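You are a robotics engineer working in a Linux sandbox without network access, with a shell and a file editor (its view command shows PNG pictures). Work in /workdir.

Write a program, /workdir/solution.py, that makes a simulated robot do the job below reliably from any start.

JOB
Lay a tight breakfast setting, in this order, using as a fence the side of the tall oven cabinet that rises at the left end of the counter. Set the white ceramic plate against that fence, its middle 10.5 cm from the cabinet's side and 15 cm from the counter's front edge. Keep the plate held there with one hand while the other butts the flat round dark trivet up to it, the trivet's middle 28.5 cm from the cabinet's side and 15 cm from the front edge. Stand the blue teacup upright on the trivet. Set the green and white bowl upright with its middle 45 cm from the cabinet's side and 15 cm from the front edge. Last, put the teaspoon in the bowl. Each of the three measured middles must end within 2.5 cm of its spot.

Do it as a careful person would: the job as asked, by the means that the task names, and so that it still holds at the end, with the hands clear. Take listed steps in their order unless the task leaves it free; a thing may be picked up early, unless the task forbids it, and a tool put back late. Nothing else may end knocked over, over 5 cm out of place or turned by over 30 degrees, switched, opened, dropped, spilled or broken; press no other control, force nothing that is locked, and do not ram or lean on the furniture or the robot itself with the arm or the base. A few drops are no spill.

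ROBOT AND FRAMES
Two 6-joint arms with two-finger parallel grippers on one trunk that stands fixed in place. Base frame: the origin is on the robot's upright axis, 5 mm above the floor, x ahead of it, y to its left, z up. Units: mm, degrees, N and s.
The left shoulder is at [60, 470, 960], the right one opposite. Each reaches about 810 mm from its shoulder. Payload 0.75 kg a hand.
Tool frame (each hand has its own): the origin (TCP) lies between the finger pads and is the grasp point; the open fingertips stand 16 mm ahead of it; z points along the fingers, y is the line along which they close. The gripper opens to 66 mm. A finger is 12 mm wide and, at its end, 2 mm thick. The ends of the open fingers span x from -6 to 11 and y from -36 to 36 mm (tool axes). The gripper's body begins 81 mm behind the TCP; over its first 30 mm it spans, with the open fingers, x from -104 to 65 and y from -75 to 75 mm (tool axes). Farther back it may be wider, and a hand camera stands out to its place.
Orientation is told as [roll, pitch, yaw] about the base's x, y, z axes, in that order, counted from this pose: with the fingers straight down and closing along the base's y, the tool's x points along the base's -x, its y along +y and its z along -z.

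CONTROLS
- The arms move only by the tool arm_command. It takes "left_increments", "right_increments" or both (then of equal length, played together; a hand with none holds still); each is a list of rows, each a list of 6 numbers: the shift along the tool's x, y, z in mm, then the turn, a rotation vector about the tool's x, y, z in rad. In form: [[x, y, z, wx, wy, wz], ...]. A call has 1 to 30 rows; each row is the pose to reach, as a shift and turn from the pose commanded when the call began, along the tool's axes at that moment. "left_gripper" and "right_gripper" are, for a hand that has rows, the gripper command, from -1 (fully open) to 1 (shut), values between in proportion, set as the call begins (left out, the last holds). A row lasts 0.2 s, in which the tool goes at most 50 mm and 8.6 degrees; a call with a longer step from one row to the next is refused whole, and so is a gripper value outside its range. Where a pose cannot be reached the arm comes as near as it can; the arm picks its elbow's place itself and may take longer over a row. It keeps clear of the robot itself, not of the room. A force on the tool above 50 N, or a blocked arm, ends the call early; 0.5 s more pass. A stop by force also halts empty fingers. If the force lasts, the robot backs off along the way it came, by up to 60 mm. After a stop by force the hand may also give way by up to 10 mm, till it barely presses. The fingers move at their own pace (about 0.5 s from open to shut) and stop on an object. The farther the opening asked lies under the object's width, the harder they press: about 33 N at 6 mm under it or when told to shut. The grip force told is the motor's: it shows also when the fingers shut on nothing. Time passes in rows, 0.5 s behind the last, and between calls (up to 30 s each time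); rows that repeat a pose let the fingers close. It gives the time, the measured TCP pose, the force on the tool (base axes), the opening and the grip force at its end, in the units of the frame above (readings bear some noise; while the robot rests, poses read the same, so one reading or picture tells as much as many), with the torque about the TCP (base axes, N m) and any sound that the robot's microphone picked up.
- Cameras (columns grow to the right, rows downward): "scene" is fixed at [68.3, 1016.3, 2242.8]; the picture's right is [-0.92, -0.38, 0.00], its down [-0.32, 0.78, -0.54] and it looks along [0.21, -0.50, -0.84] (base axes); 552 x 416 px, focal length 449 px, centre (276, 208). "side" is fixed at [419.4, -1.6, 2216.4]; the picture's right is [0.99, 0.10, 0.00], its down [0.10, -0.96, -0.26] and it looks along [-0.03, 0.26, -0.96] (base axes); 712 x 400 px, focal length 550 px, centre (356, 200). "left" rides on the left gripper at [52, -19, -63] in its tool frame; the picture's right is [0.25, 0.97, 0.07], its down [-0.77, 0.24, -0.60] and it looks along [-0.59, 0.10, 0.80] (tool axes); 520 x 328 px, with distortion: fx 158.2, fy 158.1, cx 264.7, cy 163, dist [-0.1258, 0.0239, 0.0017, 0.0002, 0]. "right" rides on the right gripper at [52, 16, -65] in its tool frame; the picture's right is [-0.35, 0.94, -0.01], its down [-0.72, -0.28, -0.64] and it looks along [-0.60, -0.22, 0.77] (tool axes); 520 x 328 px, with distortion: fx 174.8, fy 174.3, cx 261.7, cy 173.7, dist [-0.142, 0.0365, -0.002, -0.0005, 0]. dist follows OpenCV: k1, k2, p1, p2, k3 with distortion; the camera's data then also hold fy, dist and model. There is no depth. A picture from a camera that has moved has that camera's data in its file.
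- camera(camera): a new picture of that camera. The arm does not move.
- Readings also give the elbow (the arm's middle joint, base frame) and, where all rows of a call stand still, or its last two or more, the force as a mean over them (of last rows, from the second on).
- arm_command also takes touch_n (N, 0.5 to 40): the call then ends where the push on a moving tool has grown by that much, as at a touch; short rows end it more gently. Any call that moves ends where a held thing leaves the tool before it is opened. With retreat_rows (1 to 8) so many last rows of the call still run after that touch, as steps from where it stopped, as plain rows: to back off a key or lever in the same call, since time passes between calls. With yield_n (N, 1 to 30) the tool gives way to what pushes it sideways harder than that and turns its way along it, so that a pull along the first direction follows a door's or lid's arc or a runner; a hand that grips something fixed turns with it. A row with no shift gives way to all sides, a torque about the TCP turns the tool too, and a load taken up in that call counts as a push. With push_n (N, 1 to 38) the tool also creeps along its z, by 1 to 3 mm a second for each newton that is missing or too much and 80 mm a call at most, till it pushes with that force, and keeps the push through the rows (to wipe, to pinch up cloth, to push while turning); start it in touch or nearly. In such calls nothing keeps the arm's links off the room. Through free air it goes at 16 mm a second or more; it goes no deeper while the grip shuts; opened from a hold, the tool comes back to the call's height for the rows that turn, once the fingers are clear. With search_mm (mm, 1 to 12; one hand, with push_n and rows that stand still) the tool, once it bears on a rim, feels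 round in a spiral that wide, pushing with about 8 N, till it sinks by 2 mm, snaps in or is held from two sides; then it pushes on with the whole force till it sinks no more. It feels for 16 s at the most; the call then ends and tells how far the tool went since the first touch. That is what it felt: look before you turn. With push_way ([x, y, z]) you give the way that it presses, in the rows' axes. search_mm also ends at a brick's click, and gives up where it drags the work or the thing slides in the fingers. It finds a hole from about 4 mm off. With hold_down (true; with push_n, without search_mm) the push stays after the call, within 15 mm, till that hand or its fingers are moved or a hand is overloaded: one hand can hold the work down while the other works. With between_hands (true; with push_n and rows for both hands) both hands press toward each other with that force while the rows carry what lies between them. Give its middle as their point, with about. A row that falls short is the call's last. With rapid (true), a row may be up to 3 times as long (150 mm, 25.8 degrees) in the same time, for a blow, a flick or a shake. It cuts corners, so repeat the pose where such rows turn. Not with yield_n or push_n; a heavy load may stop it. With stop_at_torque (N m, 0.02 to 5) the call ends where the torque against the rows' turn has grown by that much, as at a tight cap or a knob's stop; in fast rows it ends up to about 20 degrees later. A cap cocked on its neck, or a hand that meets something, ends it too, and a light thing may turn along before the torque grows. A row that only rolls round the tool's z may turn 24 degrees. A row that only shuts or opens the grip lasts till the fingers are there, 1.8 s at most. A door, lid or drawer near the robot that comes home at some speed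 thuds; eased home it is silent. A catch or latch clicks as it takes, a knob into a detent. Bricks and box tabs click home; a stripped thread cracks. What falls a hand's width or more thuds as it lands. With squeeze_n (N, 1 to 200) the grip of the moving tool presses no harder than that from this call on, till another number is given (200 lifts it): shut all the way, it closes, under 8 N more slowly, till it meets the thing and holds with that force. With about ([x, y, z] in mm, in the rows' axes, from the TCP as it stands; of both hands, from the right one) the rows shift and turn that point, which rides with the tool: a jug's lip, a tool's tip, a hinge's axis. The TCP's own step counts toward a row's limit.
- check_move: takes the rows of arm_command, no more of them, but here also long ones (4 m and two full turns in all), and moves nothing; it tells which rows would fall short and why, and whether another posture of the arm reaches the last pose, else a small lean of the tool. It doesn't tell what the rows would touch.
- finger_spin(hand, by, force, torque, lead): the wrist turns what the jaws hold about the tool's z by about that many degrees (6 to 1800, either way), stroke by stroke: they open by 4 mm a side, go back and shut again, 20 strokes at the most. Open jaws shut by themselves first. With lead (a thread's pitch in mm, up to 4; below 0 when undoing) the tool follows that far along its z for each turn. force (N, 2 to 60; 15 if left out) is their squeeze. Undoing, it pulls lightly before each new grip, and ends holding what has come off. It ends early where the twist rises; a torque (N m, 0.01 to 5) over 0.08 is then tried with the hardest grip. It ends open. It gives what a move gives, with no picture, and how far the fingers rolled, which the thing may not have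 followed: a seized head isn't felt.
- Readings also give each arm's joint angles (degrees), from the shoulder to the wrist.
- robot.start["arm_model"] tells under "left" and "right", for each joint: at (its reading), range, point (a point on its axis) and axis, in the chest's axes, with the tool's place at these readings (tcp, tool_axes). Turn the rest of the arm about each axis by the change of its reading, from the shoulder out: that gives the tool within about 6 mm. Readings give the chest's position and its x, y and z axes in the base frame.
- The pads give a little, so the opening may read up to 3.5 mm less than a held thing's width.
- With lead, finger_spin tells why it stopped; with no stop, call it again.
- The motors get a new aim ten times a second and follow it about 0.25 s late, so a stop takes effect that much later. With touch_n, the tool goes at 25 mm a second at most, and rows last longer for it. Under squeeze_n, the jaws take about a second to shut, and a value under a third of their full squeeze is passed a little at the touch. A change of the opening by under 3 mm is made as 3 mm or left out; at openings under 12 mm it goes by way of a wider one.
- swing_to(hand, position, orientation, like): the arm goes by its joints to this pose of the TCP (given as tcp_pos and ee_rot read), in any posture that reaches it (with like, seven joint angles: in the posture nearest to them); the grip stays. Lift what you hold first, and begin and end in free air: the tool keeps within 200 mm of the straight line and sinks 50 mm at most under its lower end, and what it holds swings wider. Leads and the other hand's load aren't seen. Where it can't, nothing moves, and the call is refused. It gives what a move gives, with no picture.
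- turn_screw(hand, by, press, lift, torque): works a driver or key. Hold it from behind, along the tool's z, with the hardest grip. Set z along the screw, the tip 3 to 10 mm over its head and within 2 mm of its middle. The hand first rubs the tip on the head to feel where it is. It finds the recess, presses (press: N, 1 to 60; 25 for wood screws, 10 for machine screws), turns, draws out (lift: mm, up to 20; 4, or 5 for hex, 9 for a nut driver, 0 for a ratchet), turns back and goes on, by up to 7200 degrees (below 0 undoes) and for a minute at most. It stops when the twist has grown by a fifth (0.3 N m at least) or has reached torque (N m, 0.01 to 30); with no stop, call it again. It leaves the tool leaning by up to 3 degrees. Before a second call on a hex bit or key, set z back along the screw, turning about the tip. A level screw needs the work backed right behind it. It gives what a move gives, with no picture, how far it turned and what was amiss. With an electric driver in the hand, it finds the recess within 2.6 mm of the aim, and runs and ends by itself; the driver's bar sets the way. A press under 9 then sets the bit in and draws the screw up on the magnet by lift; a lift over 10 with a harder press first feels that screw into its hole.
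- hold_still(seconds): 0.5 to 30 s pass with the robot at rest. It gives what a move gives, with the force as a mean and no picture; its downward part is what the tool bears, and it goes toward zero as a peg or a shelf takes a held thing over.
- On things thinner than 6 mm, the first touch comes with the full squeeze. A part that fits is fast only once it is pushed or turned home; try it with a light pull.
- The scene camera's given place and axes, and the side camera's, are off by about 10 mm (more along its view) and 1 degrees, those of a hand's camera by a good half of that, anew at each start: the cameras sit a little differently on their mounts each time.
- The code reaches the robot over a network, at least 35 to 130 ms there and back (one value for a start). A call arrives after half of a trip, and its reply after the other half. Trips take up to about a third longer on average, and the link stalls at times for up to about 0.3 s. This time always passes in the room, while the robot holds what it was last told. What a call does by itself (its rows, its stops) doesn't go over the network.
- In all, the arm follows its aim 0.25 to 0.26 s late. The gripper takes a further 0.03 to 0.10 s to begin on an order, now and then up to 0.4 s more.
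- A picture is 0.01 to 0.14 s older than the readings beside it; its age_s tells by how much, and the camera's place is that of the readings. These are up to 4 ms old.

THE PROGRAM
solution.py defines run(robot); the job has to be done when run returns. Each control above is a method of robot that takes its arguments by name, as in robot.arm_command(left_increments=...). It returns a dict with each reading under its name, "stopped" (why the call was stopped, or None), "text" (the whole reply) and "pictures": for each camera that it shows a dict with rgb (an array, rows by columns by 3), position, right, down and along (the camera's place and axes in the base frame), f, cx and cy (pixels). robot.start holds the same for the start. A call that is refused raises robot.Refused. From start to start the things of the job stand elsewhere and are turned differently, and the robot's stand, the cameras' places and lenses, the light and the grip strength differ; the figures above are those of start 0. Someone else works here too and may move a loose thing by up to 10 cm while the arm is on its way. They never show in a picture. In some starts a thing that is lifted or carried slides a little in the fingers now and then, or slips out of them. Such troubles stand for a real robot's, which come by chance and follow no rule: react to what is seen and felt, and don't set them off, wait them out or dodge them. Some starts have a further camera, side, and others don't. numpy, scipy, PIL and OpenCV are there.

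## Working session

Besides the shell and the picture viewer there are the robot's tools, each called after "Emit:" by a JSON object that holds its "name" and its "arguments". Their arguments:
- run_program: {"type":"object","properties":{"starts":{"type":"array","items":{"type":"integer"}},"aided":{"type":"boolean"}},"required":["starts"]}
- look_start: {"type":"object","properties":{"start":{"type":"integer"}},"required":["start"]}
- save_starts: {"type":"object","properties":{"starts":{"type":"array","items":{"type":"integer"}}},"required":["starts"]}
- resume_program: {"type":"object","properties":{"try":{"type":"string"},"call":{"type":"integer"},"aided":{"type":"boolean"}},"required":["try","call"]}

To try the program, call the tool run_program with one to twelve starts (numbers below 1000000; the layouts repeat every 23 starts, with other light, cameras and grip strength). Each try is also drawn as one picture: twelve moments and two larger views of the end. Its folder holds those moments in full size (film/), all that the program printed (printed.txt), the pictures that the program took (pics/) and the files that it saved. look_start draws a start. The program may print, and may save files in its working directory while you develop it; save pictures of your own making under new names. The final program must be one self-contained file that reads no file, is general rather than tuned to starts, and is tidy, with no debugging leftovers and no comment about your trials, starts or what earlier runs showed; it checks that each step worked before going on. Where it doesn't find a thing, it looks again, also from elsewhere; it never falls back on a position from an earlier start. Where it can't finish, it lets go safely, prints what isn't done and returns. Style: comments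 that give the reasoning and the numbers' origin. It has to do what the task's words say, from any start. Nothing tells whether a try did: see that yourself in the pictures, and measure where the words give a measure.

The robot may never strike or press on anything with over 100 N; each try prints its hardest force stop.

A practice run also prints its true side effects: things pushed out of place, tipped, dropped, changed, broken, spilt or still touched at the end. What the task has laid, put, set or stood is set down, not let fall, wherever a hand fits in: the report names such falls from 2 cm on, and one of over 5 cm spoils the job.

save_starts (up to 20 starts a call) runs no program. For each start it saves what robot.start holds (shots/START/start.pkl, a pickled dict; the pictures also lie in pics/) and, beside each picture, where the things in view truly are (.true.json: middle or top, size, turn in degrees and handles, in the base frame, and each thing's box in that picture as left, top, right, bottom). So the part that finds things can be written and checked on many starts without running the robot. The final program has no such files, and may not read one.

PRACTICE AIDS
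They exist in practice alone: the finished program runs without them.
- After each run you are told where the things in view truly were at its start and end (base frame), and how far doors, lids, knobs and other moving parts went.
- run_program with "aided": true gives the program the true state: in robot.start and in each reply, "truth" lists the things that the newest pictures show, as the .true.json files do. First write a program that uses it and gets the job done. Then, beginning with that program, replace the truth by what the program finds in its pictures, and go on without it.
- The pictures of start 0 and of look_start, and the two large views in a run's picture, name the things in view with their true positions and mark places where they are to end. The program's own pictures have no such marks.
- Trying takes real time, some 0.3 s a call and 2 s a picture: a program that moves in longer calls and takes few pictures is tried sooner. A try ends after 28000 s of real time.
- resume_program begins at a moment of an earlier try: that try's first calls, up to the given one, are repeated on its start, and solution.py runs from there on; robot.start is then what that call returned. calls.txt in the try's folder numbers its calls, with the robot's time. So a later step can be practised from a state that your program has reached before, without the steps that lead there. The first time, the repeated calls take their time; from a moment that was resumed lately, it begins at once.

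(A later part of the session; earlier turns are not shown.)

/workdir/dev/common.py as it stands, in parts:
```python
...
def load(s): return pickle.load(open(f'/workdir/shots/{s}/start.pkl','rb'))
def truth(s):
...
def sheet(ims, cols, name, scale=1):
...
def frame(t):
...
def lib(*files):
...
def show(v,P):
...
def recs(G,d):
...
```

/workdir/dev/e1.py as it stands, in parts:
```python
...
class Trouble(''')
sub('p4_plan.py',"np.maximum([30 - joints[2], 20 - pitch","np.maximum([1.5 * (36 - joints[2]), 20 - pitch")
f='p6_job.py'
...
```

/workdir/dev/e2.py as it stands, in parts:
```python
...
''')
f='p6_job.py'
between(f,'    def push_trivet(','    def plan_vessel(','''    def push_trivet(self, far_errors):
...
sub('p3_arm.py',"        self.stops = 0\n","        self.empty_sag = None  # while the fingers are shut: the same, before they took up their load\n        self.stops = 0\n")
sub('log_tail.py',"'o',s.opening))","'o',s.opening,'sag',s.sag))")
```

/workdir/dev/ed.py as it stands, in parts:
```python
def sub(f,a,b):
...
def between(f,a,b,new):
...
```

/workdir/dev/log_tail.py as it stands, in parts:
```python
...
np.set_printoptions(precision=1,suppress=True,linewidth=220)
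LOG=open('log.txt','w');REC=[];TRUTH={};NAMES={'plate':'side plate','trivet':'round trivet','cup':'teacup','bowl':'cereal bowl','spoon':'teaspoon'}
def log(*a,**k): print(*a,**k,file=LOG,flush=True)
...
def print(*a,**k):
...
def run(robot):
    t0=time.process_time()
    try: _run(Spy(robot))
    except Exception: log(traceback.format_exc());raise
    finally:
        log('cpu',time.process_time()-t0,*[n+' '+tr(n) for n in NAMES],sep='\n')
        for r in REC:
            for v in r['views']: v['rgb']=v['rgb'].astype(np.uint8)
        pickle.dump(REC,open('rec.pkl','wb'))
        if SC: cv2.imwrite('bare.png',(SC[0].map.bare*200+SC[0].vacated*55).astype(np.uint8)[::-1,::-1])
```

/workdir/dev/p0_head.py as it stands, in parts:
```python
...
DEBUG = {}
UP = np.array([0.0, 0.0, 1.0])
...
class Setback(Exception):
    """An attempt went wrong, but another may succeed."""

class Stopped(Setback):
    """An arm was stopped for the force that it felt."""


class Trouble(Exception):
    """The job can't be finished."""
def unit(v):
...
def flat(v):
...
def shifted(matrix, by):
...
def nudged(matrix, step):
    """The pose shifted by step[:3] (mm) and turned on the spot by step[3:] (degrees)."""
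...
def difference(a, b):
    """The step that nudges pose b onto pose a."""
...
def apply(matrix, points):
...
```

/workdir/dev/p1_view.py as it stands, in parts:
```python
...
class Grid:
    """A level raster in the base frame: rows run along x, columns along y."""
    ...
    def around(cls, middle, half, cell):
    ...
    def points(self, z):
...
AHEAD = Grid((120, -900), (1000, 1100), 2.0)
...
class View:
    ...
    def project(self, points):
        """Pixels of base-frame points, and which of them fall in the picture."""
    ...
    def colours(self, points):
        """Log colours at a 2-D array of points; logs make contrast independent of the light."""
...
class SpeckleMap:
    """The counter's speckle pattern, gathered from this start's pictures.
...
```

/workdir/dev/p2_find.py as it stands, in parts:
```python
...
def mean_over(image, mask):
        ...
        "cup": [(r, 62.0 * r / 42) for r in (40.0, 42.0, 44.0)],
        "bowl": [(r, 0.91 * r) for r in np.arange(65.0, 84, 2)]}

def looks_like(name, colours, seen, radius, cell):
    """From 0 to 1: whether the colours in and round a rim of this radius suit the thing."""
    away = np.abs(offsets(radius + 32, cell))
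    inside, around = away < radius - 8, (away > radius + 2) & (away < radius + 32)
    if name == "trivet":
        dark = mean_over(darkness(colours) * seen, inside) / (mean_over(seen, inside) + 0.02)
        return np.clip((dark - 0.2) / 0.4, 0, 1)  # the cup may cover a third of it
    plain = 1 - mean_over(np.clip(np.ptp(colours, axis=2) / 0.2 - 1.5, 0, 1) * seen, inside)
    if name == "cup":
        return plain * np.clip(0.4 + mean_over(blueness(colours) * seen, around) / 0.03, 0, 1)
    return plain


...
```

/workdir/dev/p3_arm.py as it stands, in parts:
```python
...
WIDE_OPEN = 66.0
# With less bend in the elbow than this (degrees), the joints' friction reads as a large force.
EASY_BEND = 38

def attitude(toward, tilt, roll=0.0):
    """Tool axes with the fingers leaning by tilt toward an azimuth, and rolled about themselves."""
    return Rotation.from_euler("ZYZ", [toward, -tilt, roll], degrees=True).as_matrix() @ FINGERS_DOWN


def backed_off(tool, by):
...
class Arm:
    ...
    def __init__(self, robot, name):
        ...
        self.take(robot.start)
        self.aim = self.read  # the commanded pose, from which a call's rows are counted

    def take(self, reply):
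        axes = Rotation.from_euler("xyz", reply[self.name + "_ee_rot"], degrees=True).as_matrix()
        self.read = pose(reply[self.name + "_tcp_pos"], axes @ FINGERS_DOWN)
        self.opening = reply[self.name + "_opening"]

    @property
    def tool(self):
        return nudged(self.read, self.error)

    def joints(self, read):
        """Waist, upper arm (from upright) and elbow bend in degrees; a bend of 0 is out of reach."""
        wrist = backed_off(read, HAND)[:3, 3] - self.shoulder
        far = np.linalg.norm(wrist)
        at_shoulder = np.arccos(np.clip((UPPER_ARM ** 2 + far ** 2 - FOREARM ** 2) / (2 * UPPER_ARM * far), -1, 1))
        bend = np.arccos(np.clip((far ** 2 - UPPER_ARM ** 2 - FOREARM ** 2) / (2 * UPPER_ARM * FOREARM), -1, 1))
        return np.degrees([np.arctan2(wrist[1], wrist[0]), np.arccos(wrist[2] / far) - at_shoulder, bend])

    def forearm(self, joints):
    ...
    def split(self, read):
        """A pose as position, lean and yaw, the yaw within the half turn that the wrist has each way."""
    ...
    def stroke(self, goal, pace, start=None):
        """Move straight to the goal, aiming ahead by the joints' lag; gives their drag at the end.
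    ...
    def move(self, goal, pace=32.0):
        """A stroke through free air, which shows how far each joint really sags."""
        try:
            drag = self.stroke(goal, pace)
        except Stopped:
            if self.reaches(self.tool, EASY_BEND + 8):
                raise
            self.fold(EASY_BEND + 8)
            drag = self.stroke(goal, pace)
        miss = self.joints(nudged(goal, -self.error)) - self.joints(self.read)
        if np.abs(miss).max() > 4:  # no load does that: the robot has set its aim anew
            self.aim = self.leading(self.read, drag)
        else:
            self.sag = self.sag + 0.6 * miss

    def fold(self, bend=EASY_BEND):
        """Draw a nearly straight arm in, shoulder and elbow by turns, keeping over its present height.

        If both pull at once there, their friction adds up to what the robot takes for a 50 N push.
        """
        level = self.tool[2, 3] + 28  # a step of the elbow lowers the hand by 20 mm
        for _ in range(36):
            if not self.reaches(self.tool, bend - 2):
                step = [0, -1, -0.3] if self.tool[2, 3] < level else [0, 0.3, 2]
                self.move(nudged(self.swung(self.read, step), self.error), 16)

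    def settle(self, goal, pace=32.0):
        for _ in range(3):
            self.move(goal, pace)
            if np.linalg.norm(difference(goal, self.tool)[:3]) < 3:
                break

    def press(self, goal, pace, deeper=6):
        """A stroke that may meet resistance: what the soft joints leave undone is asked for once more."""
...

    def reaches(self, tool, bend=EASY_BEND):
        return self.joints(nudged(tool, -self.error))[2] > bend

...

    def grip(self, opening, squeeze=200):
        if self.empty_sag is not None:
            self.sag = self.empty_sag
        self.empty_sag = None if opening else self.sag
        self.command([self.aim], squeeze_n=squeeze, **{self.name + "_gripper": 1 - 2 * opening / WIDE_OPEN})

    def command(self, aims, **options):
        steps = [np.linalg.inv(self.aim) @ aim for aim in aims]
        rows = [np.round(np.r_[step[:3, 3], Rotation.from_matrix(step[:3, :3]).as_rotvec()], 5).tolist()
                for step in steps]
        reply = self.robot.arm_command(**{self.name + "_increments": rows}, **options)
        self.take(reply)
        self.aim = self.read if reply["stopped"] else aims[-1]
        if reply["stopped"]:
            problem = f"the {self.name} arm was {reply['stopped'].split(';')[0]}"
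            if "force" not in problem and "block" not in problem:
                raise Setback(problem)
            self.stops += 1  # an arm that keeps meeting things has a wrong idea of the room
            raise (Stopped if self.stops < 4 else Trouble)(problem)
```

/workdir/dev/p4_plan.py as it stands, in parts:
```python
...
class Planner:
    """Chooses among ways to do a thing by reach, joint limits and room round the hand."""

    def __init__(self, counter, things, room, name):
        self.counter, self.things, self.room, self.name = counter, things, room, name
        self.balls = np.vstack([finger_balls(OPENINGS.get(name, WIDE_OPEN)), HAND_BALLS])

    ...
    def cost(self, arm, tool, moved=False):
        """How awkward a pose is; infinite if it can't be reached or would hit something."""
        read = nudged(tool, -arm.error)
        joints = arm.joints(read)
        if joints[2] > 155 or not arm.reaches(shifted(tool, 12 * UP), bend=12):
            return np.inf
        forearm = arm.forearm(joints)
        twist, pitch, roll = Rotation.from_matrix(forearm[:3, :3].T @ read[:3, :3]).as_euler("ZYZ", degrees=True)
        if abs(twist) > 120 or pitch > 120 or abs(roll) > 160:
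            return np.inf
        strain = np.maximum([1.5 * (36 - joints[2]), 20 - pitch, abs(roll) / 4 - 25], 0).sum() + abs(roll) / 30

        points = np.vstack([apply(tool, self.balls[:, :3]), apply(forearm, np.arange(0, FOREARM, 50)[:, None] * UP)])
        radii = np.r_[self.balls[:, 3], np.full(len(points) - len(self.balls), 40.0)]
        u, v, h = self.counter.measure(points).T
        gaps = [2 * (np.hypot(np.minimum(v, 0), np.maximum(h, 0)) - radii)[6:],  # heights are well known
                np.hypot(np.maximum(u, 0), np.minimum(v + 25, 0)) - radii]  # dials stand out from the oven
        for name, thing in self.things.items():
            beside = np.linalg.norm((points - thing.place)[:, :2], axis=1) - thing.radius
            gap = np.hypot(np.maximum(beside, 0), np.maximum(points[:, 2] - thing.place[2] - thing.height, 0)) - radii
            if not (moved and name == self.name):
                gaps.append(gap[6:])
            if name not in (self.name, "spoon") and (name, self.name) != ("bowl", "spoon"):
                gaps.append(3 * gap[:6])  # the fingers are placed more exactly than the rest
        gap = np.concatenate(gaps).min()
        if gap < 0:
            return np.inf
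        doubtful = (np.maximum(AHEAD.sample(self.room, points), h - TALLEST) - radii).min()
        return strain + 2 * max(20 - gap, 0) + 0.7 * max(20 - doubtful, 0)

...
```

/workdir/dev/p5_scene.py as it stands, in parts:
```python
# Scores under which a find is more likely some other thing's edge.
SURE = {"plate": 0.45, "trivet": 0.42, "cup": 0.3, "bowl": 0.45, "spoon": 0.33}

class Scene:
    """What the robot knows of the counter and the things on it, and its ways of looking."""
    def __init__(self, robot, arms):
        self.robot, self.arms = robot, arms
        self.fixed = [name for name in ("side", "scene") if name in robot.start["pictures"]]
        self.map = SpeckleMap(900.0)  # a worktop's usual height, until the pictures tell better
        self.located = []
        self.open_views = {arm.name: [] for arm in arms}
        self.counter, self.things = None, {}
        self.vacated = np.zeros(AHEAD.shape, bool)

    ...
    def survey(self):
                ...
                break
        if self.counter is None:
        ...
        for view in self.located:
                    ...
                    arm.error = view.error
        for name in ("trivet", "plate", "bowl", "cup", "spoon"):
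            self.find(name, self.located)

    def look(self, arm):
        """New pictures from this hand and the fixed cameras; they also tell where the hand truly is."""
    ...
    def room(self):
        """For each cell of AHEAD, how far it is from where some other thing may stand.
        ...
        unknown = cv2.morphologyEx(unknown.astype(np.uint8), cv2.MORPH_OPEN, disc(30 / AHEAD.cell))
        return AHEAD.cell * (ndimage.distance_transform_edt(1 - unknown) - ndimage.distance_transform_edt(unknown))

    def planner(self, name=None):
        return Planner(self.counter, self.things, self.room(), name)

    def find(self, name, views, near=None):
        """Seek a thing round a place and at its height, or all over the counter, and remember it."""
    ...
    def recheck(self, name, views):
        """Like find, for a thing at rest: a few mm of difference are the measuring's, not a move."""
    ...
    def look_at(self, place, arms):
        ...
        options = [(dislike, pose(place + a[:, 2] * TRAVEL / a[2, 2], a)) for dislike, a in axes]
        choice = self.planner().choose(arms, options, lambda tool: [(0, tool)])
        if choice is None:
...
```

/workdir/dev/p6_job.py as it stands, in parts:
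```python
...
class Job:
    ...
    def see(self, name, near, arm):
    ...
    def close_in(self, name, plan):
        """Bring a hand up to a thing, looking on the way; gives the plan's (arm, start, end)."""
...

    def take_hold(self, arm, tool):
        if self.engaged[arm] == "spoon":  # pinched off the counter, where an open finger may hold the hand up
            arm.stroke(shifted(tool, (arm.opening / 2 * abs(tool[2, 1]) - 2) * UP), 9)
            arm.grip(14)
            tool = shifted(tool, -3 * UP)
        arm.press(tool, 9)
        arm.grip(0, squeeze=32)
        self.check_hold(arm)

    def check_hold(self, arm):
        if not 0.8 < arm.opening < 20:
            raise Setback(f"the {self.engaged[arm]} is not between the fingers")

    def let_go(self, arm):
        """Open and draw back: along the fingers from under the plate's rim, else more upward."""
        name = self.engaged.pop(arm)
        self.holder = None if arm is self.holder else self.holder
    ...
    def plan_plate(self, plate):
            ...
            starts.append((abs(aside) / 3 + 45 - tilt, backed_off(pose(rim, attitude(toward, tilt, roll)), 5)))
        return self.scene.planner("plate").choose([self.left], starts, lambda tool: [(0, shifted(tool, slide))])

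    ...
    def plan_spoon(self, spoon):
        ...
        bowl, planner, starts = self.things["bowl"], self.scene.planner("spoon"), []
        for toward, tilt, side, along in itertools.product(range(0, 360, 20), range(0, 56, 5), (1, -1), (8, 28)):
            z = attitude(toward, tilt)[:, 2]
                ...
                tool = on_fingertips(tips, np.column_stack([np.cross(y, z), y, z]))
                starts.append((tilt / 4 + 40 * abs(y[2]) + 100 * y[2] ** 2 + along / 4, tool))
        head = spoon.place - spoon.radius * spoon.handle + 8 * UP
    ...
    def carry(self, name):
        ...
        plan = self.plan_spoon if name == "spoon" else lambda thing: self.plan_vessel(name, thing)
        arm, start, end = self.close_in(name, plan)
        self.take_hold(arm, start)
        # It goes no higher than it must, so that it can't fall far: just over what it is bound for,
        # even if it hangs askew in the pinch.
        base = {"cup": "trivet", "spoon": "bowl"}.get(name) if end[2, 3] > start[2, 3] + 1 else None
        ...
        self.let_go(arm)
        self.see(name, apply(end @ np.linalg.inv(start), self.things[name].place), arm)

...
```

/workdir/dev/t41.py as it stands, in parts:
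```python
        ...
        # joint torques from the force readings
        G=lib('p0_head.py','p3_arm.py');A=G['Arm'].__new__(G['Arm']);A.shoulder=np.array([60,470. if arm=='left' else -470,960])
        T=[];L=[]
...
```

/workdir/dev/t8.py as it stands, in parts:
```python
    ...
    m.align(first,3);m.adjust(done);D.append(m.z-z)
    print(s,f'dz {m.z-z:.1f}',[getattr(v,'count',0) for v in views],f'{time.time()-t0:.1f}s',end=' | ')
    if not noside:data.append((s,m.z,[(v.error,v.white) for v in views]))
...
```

View /workdir/dev/o.png

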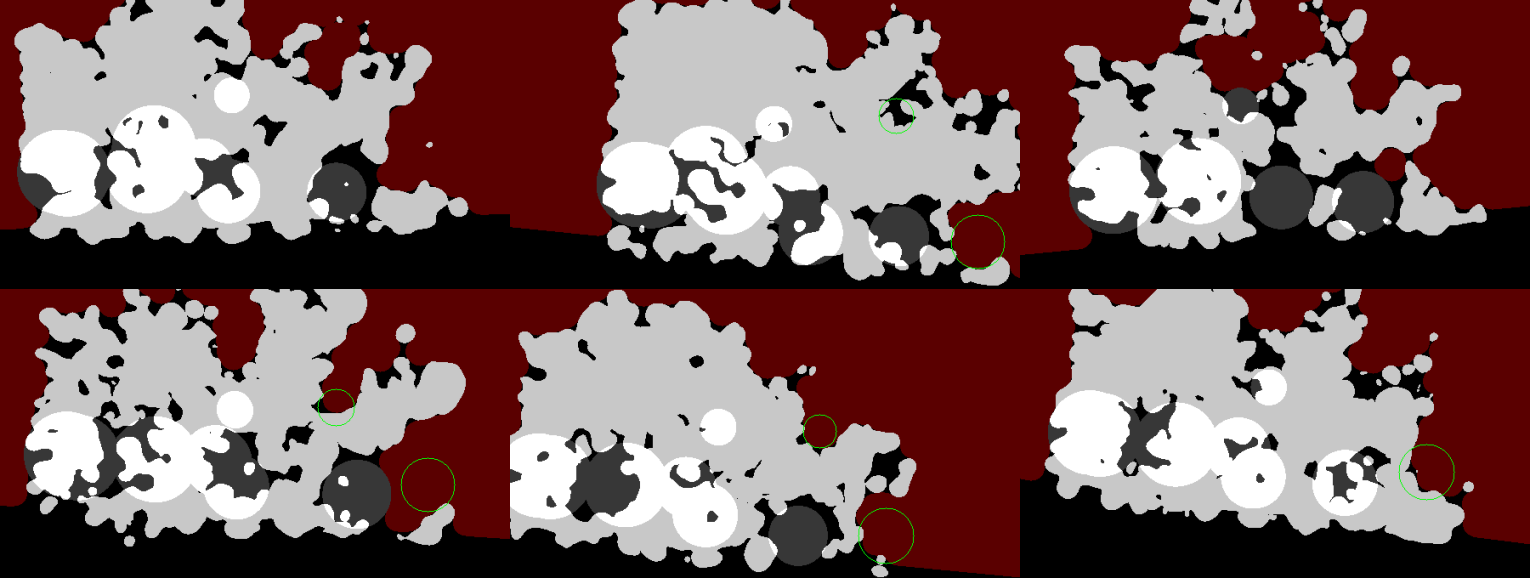

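```bash
cd /workdir/dev && cat > t43.py <<'EOF'
from common import *
G=lib();globals().update(G)
for s in range(40):
    t=truth(s)
    for d in glob.glob(f'../runs/01[4568]_start{s}'):
        t={**pickle.load(open(d+'/rec.pkl','rb'))[-1]['truth'],**t}
    if 'back counter' not in t: continue
    O,U,V,z,k=frame(t);o=[]
    uv=lambda n:((np.array(t[n]['centre'][:2])-O)@np.c_[U,V]).round().astype(int)
    for n in('teaspoon','honey jar','canister','snack jar','tissue box','cereal bowl'):
        o.append(f"{n[:4]} {uv(n)} h{t[n]['foot_top_z'][1]-z:.0f}" if n in t else '-')
    print(s,*o,sep=' | ')
EOF
python3 t43.py; cat > t44.py <<'EOF'
from common import *
G=lib();globals().update(G)
ims=[]
for d in sorted(glob.glob('../runs/018_*')):
    R=recs(G,d.split('/')[-1]);t=R[-1]['truth']['honey jar'];c=np.array(t['centre'],float);top=t['foot_top_z'][1]+3
    vs=R[0]['views']+[r['views'][0] for r in R if r['name']=='spoon'][1:3]
    g=Grid.around(c,90,1.)
    vs=[v for v in vs if v.project(np.r_[c[:2],top])[1]][:8]
    ims+=[show(v,g.points(top))[::-1,::-1] for v in vs]+[np.zeros((181,181,3),np.uint8)]*(8-len(vs))
sheet(ims,8,'o.png')
EOF
python3 t44.py
```

```text
0 | teas [602 325] h14 | - | - | - | tiss [956 128] h119 | cere [713 100] h65
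1 | teas [645 239] h13 | hone [711 354] h128 | cani [585 444] h207 | snac [871 452] h200 | tiss [933 165] h154 | cere [743  89] h63
2 | teas [630 285] h14 | hone [732 382] h113 | cani [551 510] h195 | snac [878 391] h195 | tiss [895 167] h121 | cere [714  71] h67
3 | teas [506 294] h14 | hone [692 377] h129 | cani [529 514] h196 | snac [872 367] h216 | tiss [907 183] h157 | cere [752  77] h69
4 | teas [636 282] h14 | hone [702 342] h121 | cani [555 420] h195 | snac [878 393] h212 | tiss [901  97] h149 | cere [689  96] h64
5 | teas [633 287] h14 | hone [732 406] h124 | cani [558 494] h198 | snac [882 362] h215 | tiss [938 181] h153 | cere [769 139] h70
6 | teas [591 266] h13 | hone [739 325] h120 | cani [605 470] h207 | snac [878 389] h225 | tiss [920  98] h160 | cere [715  68] h64
7 | teas [647 310] h14 | hone [740 330] h131 | cani [497 411] h202 | snac [878 391] h196 | tiss [930 177] h116 | cere [771 123] h68
8 | teas [618 281] h15 | hone [723 344] h132 | cani [521 480] h199 | snac [878 391] h205 | tiss [897 162] h119 | cere [711 113] h71
9 | teas [593 279] h15 | - | - | - | - | cere [702  93] h71
10 | teas [575 273] h13 | - | - | - | tiss [885 162] h154 | cere [666  88] h63
11 | teas [618 295] h15 | hone [688 392] h130 | cani [568 453] h206 | snac [878 391] h225 | tiss [898 147] h153 | cere [675 131] h72Traceback (most recent call last):
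  File "/workdir/dev/t43.py", line 6, in <module>
    t={**pickle.load(open(d+'/rec.pkl','rb'))[-1]['truth'],**t}
         ~~~~~~~~~~~~~~~~~~~~~~~~~~~~~~~~~~~~^^^^
IndexError: list index out of range
```

View /workdir/dev/o.png

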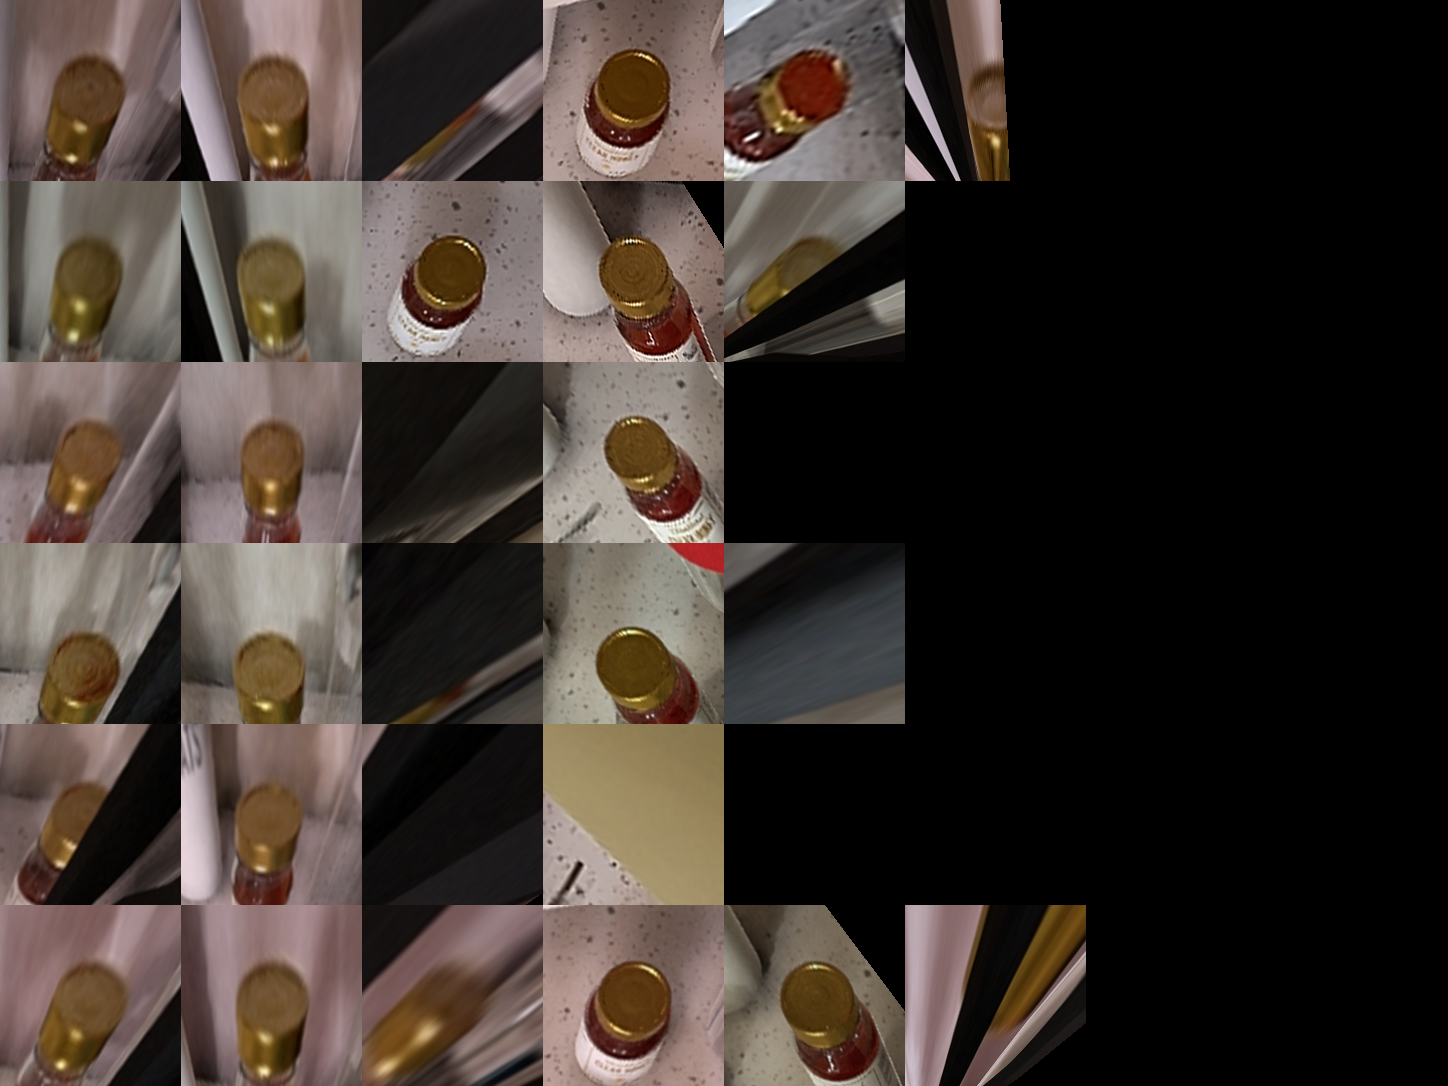

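```bash
cd /workdir/dev && cat > e3.py <<'EOF'
from ed import *
f='p3_arm.py'
between(f,'# With less bend','\n\ndef attitude','''# When an arm that is straighter than this (degrees of elbow bend; empty and with a load) is drawn in,
# the robot can take its joints' friction for a push of 50 N, and stops.
EASY_BEND, LOADED_BEND = 34, 50
''')
between(f,'''        try:
            drag = self.stroke''','''        miss = self.joints''','''        drag = self.stroke(goal, pace)
''')
sub(f,"np.abs(miss).max() > 4:","np.abs(miss).max() > 5:")
between(f,'    def fold(','    def settle(','')
sub(f,'''        for _ in range(3):
            self.move(goal, pace)''','''        for _ in range(5):
            self.move(goal, pace)''')
between(f,'    def reaches(','    def grip(','''    def reaches(self, tool, bend):
        return self.joints(nudged(tool, -self.error))[2] > bend

    def eased(self, tool, bend=EASY_BEND, lean=1.0):
        """The pose drawn in, and leaned outward by lean degrees a mm, until the elbow has this bend."""
        out = unit(flat(tool[:3, 3] - self.shoulder))
        for _ in range(60):
            if not self.reaches(tool, bend):
                tool = nudged(tool, np.r_[-out, lean * np.cross(out, UP)])
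        return tool

''')
between(f,'''        if reply["stopped"]:
''',None,'''        if reply["stopped"]:
            problem = f"the {self.name} arm was {reply['stopped'].split(';')[0]}"
            # An arm that keeps meeting things has a wrong idea of the room; a slip doesn't count.
            self.stops += "held thing" not in problem
            raise (Setback if self.stops < 4 else Trouble)(problem)


''')
sub('p0_head.py','''class Stopped(Setback):
    """An arm was stopped for the force that it felt."""


''','')
f='p6_job.py'
between(f,'    def take_hold(','    def check_hold(','''    def take_hold(self, arm, tool):
        self.scene.misses.append(tool)  # until it has worked
        arm.move(backed_off(tool, 22), 9)
        if np.linalg.norm(difference(backed_off(tool, 22), arm.tool)[:3]) > 14:
            raise Setback(f"the hand is held up on its way down to the {self.engaged[arm]}")
        if self.engaged[arm] == "spoon":  # pinched off the counter, where an open finger may hold the hand up
            arm.stroke(shifted(tool, (arm.opening / 2 * abs(tool[2, 1]) - 2) * UP), 9)
            arm.grip(14)
            arm.stroke(shifted(tool, -4 * UP), 9)
        else:
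            arm.press(tool, 9)
        arm.grip(0, squeeze=32)
        self.check_hold(arm)
        self.scene.misses.pop()

''')
between(f,'''        # It goes no higher''','''        self.see(name, apply(end''','''        bend = EASY_BEND if name == "spoon" else LOADED_BEND
        if name != "spoon" and not arm.reaches(start, bend):  # slide it nearer before lifting it
            start = arm.eased(start, bend, lean=0)
            arm.stroke(start, 9)
        # It goes no higher than it must, so that it can't fall far: just over what it is bound for,
        # even if it hangs askew in the pinch.
        base = {"cup": "trivet", "spoon": "bowl"}.get(name) if end[2, 3] > start[2, 3] + 1 else None
        level = start[2, 3] + {None: 24, "trivet": 42, "bowl": self.things["bowl"].height + 45}[base]
        over_start, over_end = (arm.eased(shifted(tool, (level - tool[2, 3]) * UP), bend) for tool in (start, end))
        try:
            arm.settle(over_start, 12)
            self.check_hold(arm)
            arm.settle(over_end, 20)
            if base:
                planned = self.things[base]
                self.scene.recheck(base, self.scene.look(arm))
                if self.things[base] is not planned:
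                    raise Setback(f"the {base} is no longer where it was")
            self.check_hold(arm)
        except (Setback, Trouble):
            if arm.holding:
                arm.settle(over_start, 20)
                arm.lower(start)
            raise
        arm.lower(end)
        self.let_go(arm)
''')
sub(f,'''        arm, start, end = self.close_in(name, plan)
        self.take_hold(arm, start)
''','''        arm, start, end = self.close_in(name, plan)
        goal = apply(end @ np.linalg.inv(start), self.things[name].place)
        self.take_hold(arm, start)
''')
sub(f,"self.see(name, apply(end @ np.linalg.inv(start), self.things[name].place), arm)","self.see(name, goal, arm)")
sub(f,"if not 0.8 < arm.opening < 20:","if not arm.holding:")
sub(f,"(1, -1), (8, 28)):","(1, -1), (0, 20)):")
sub(f,"+ along / 4, tool","+ along / 2, tool")
f='p3_arm.py'
sub(f,'''    def joints(self, read):''','''    @property
    def holding(self):
        return 0.8 < self.opening < 20  # rims and the spoon's handle are 2 to 8 mm thick

    def joints(self, read):''')
sub(f,'''    def reaches(self''','''    def lower(self, goal):
        """Set a load down, in steps, for the arm sags differently on the way down."""
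        for height in (16, 6):
            self.move(shifted(goal, height * UP), 12)
        self.press(shifted(goal, -3 * UP), 9)

    def reaches(self''')
f='p4_plan.py'
sub(f,'''    def __init__(self, counter, things, room, name):
        self.counter, self.things, self.room, self.name = counter, things, room, name
''','''    def __init__(self, scene, name=None):
        self.counter, self.things, self.misses = scene.counter, scene.things, scene.misses
        self.room, self.name = scene.room(), name
''')
sub(f,"        return strain + 2 * max","        strain += 25 * sum(np.linalg.norm(difference(tool, miss)) < 12 for miss in self.misses)\n        return strain + 2 * max")
f='p5_scene.py'
between(f,'    def planner(','    def find(','')
sub(f,"self.planner().choose","Planner(self).choose")
s=open('p6_job.py').read().replace('self.scene.planner(','Planner(self.scene, ');open('p6_job.py','w').write(s)
sub(f,"        self.vacated = np","        self.misses = []  # tool poses in which taking hold went wrong\n        self.vacated = np")
sub(f,'''        return AHEAD.cell * (ndimage.distance_transform_edt(1 - unknown) - ndimage.distance_transform_edt(unknown))''','''        outside, inside = (ndimage.distance_transform_edt(side, AHEAD.cell) for side in (1 - unknown, unknown))
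        return outside - inside - 15  # specks beside a thing make so much of its foot look bare''')
sub(f,"> -15))","> -30))")
sub(f,'''("trivet", "plate", "bowl", "cup", "spoon"):
            self.find''','''("trivet", "plate", "bowl", "cup", "jar", "spoon"):
            self.find''')
sub(f,'"spoon": 0.33}','"spoon": 0.33, "jar": 0.3}')
f='p2_find.py'
sub(f,'''np.arange(65.0, 84, 2)]}''','''np.arange(65.0, 84, 2)],
        "jar": [(0.265 * height, height) for height in np.arange(113.0, 141, 3)]}''')
sub(f,'''    plain = 1 -''','''    if name == "jar":  # the honey jar's lid is golden
        return mean_over(np.clip((colours[..., 0] - colours[..., 2] - 0.25) / 0.2, 0, 1) * seen, inside)
    plain = 1 -''')
sub('log_tail.py',"'spoon':'teaspoon'}","'spoon':'teaspoon','jar':'honey jar'}")
sub('log_tail.py',"for n in NAMES],","for n in list(NAMES)[:5]],")
EOF
python3 e3.py; cat > t45.py <<'EOF'
from common import *
import time
G=lib();globals().update(G)
for d in sorted(glob.glob('../runs/01[4568]_*')):
    R=recs(G,d.split('/')[-1])
    if not R or 'honey jar' not in R[-1]['truth']: continue
    r=R[0];t=R[-1]['truth']['honey jar'];C=r['counter']
    S=Scene.__new__(Scene);S.map=SpeckleMap(r['z']);S.vacated=S.map.bare.copy();S.counter=C;S.things={}
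    o=[]
    for vs in(r['views'],[v for v in r['views'] if v.name!='side'],[v for v in r['views'] if v.on_hand]):
        t0=time.time();S.find('jar',vs);f=DEBUG['found'];M=DEBUG['jar'];k=np.unravel_index(M.argmax(),M.shape);M=M.copy();M[max(k[0]-40,0):k[0]+40,max(k[1]-40,0):k[1]+40]=0
        o.append(f"{f.score:.2f}/{M.max():.2f} d{(f.place-t['centre'])[:2].round()} h{f.height+r['z']-t['foot_top_z'][1]:.0f}")
    print(d[8:],*o,f'{time.time()-t0:.1f}s',sep=' | ')
EOF
python3 t45.py
```

```text
014_start1 | 0.60/0.14 d[8. 1.] h3 | 0.59/0.14 d[7. 1.] h3 | 0.55/0.23 d[22. -4.] h-3 | 1.6s
014_start16 | 0.54/0.23 d[ 5. -4.] h1 | 0.48/0.36 d[12. -4.] h-2 | 0.60/0.36 d[13. -4.] h-2 | 1.8s
014_start2 | 0.44/0.18 d[-0. -0.] h7 | 0.62/0.18 d[ 0. -0.] h7 | 0.54/0.22 d[ 7. -2.] h4 | 1.5s
015_start12 | 0.61/0.29 d[5. 0.] h-5 | 0.61/0.24 d[5. 0.] h-5 | 0.54/0.43 d[29. -3.] h-11 | 1.2s
015_start15 | 0.58/0.27 d[10. -4.] h-1 | 0.58/0.27 d[10. -4.] h-1 | 0.46/0.28 d[19. -8.] h-4 | 1.7s
015_start18 | 0.50/0.11 d[18. -8.] h-10 | 0.50/0.11 d[18. -8.] h-10 | 0.55/0.15 d[19. -9.] h-10 | 1.5s
015_start3 | 0.50/0.18 d[-6. -0.] h6 | 0.41/0.21 d[-15.   2.] h6 | 0.54/0.37 d[ 4. -2.] h3 | 1.6s
015_start4 | 0.60/0.13 d[ 14. -11.] h-2 | 0.60/0.13 d[ 14. -11.] h-2 | 0.52/0.27 d[ 32. -15.] h-8 | 1.7s
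015_start5 | 0.55/0.26 d[ 2. -1.] h1 | 0.55/0.26 d[ 2. -1.] h1 | 0.54/0.32 d[ 4. -1.] h1 | 1.7s
015_start7 | 0.56/0.23 d[ 1. -2.] h5 | 0.60/0.25 d[ 1. -1.] h5 | 0.62/0.34 d[10. -5.] h2 | 1.5s
015_start8 | 0.54/0.25 d[-1. -2.] h3 | 0.51/0.18 d[-0. -2.] h3 | 0.42/0.25 d[-0. -3.] h3 | 1.7s
016_start11 | 0.49/0.22 d[8. 2.] h-0 | 0.49/0.22 d[8. 2.] h-0 | 0.49/0.27 d[11.  2.] h-0 | 1.9s
016_start12 | 0.65/0.20 d[2. 0.] h3 | 0.62/0.17 d[2. 1.] h3 | 0.59/0.25 d[13.  0.] h-0 | 2.3s
016_start15 | 0.62/0.19 d[ 6. -2.] h2 | 0.62/0.19 d[ 6. -2.] h2 | 0.56/0.17 d[14. -3.] h-1 | 2.2s
016_start18 | 0.60/0.13 d[10. -2.] h-1 | 0.60/0.13 d[10. -2.] h-1 | 0.64/0.18 d[10. -2.] h-1 | 2.4s
016_start3 | 0.54/0.13 d[-6. -1.] h6 | 0.47/0.17 d[-6. -1.] h6 | 0.57/0.25 d[ 6. -4.] h3 | 2.3s
016_start4 | 0.59/0.12 d[ 6. -5.] h3 | 0.59/0.12 d[ 6. -5.] h3 | 0.56/0.17 d[17. -4.] h-0 | 2.4s
018_start1 | 0.61/0.13 d[10. -2.] h0 | 0.62/0.14 d[11. -2.] h0 | 0.63/0.17 d[12. -2.] h0 | 2.1s
018_start12 | 0.64/0.19 d[2. 1.] h3 | 0.61/0.18 d[2. 1.] h3 | 0.59/0.26 d[13.  1.] h0 | 2.4s
018_start15 | 0.63/0.19 d[ 6. -2.] h2 | 0.63/0.19 d[ 6. -2.] h2 | 0.60/0.18 d[15. -3.] h-1 | 2.4s
018_start18 | 0.62/0.12 d[-25.   3.] h-0 | 0.62/0.12 d[-25.   3.] h-0 | 0.66/0.17 d[-24.   3.] h-0 | 2.2s
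018_start6 | 0.35/0.10 d[11.  1.] h-1 | 0.35/0.10 d[11.  1.] h-1 | 0.53/0.16 d[11.  1.] h-1 | 3.0s
018_start8 | 0.60/0.15 d[-0. -2.] h3 | 0.59/0.16 d[-0. -1.] h3 | 0.54/0.18 d[-0. -1.] h3 | 2.4s
```

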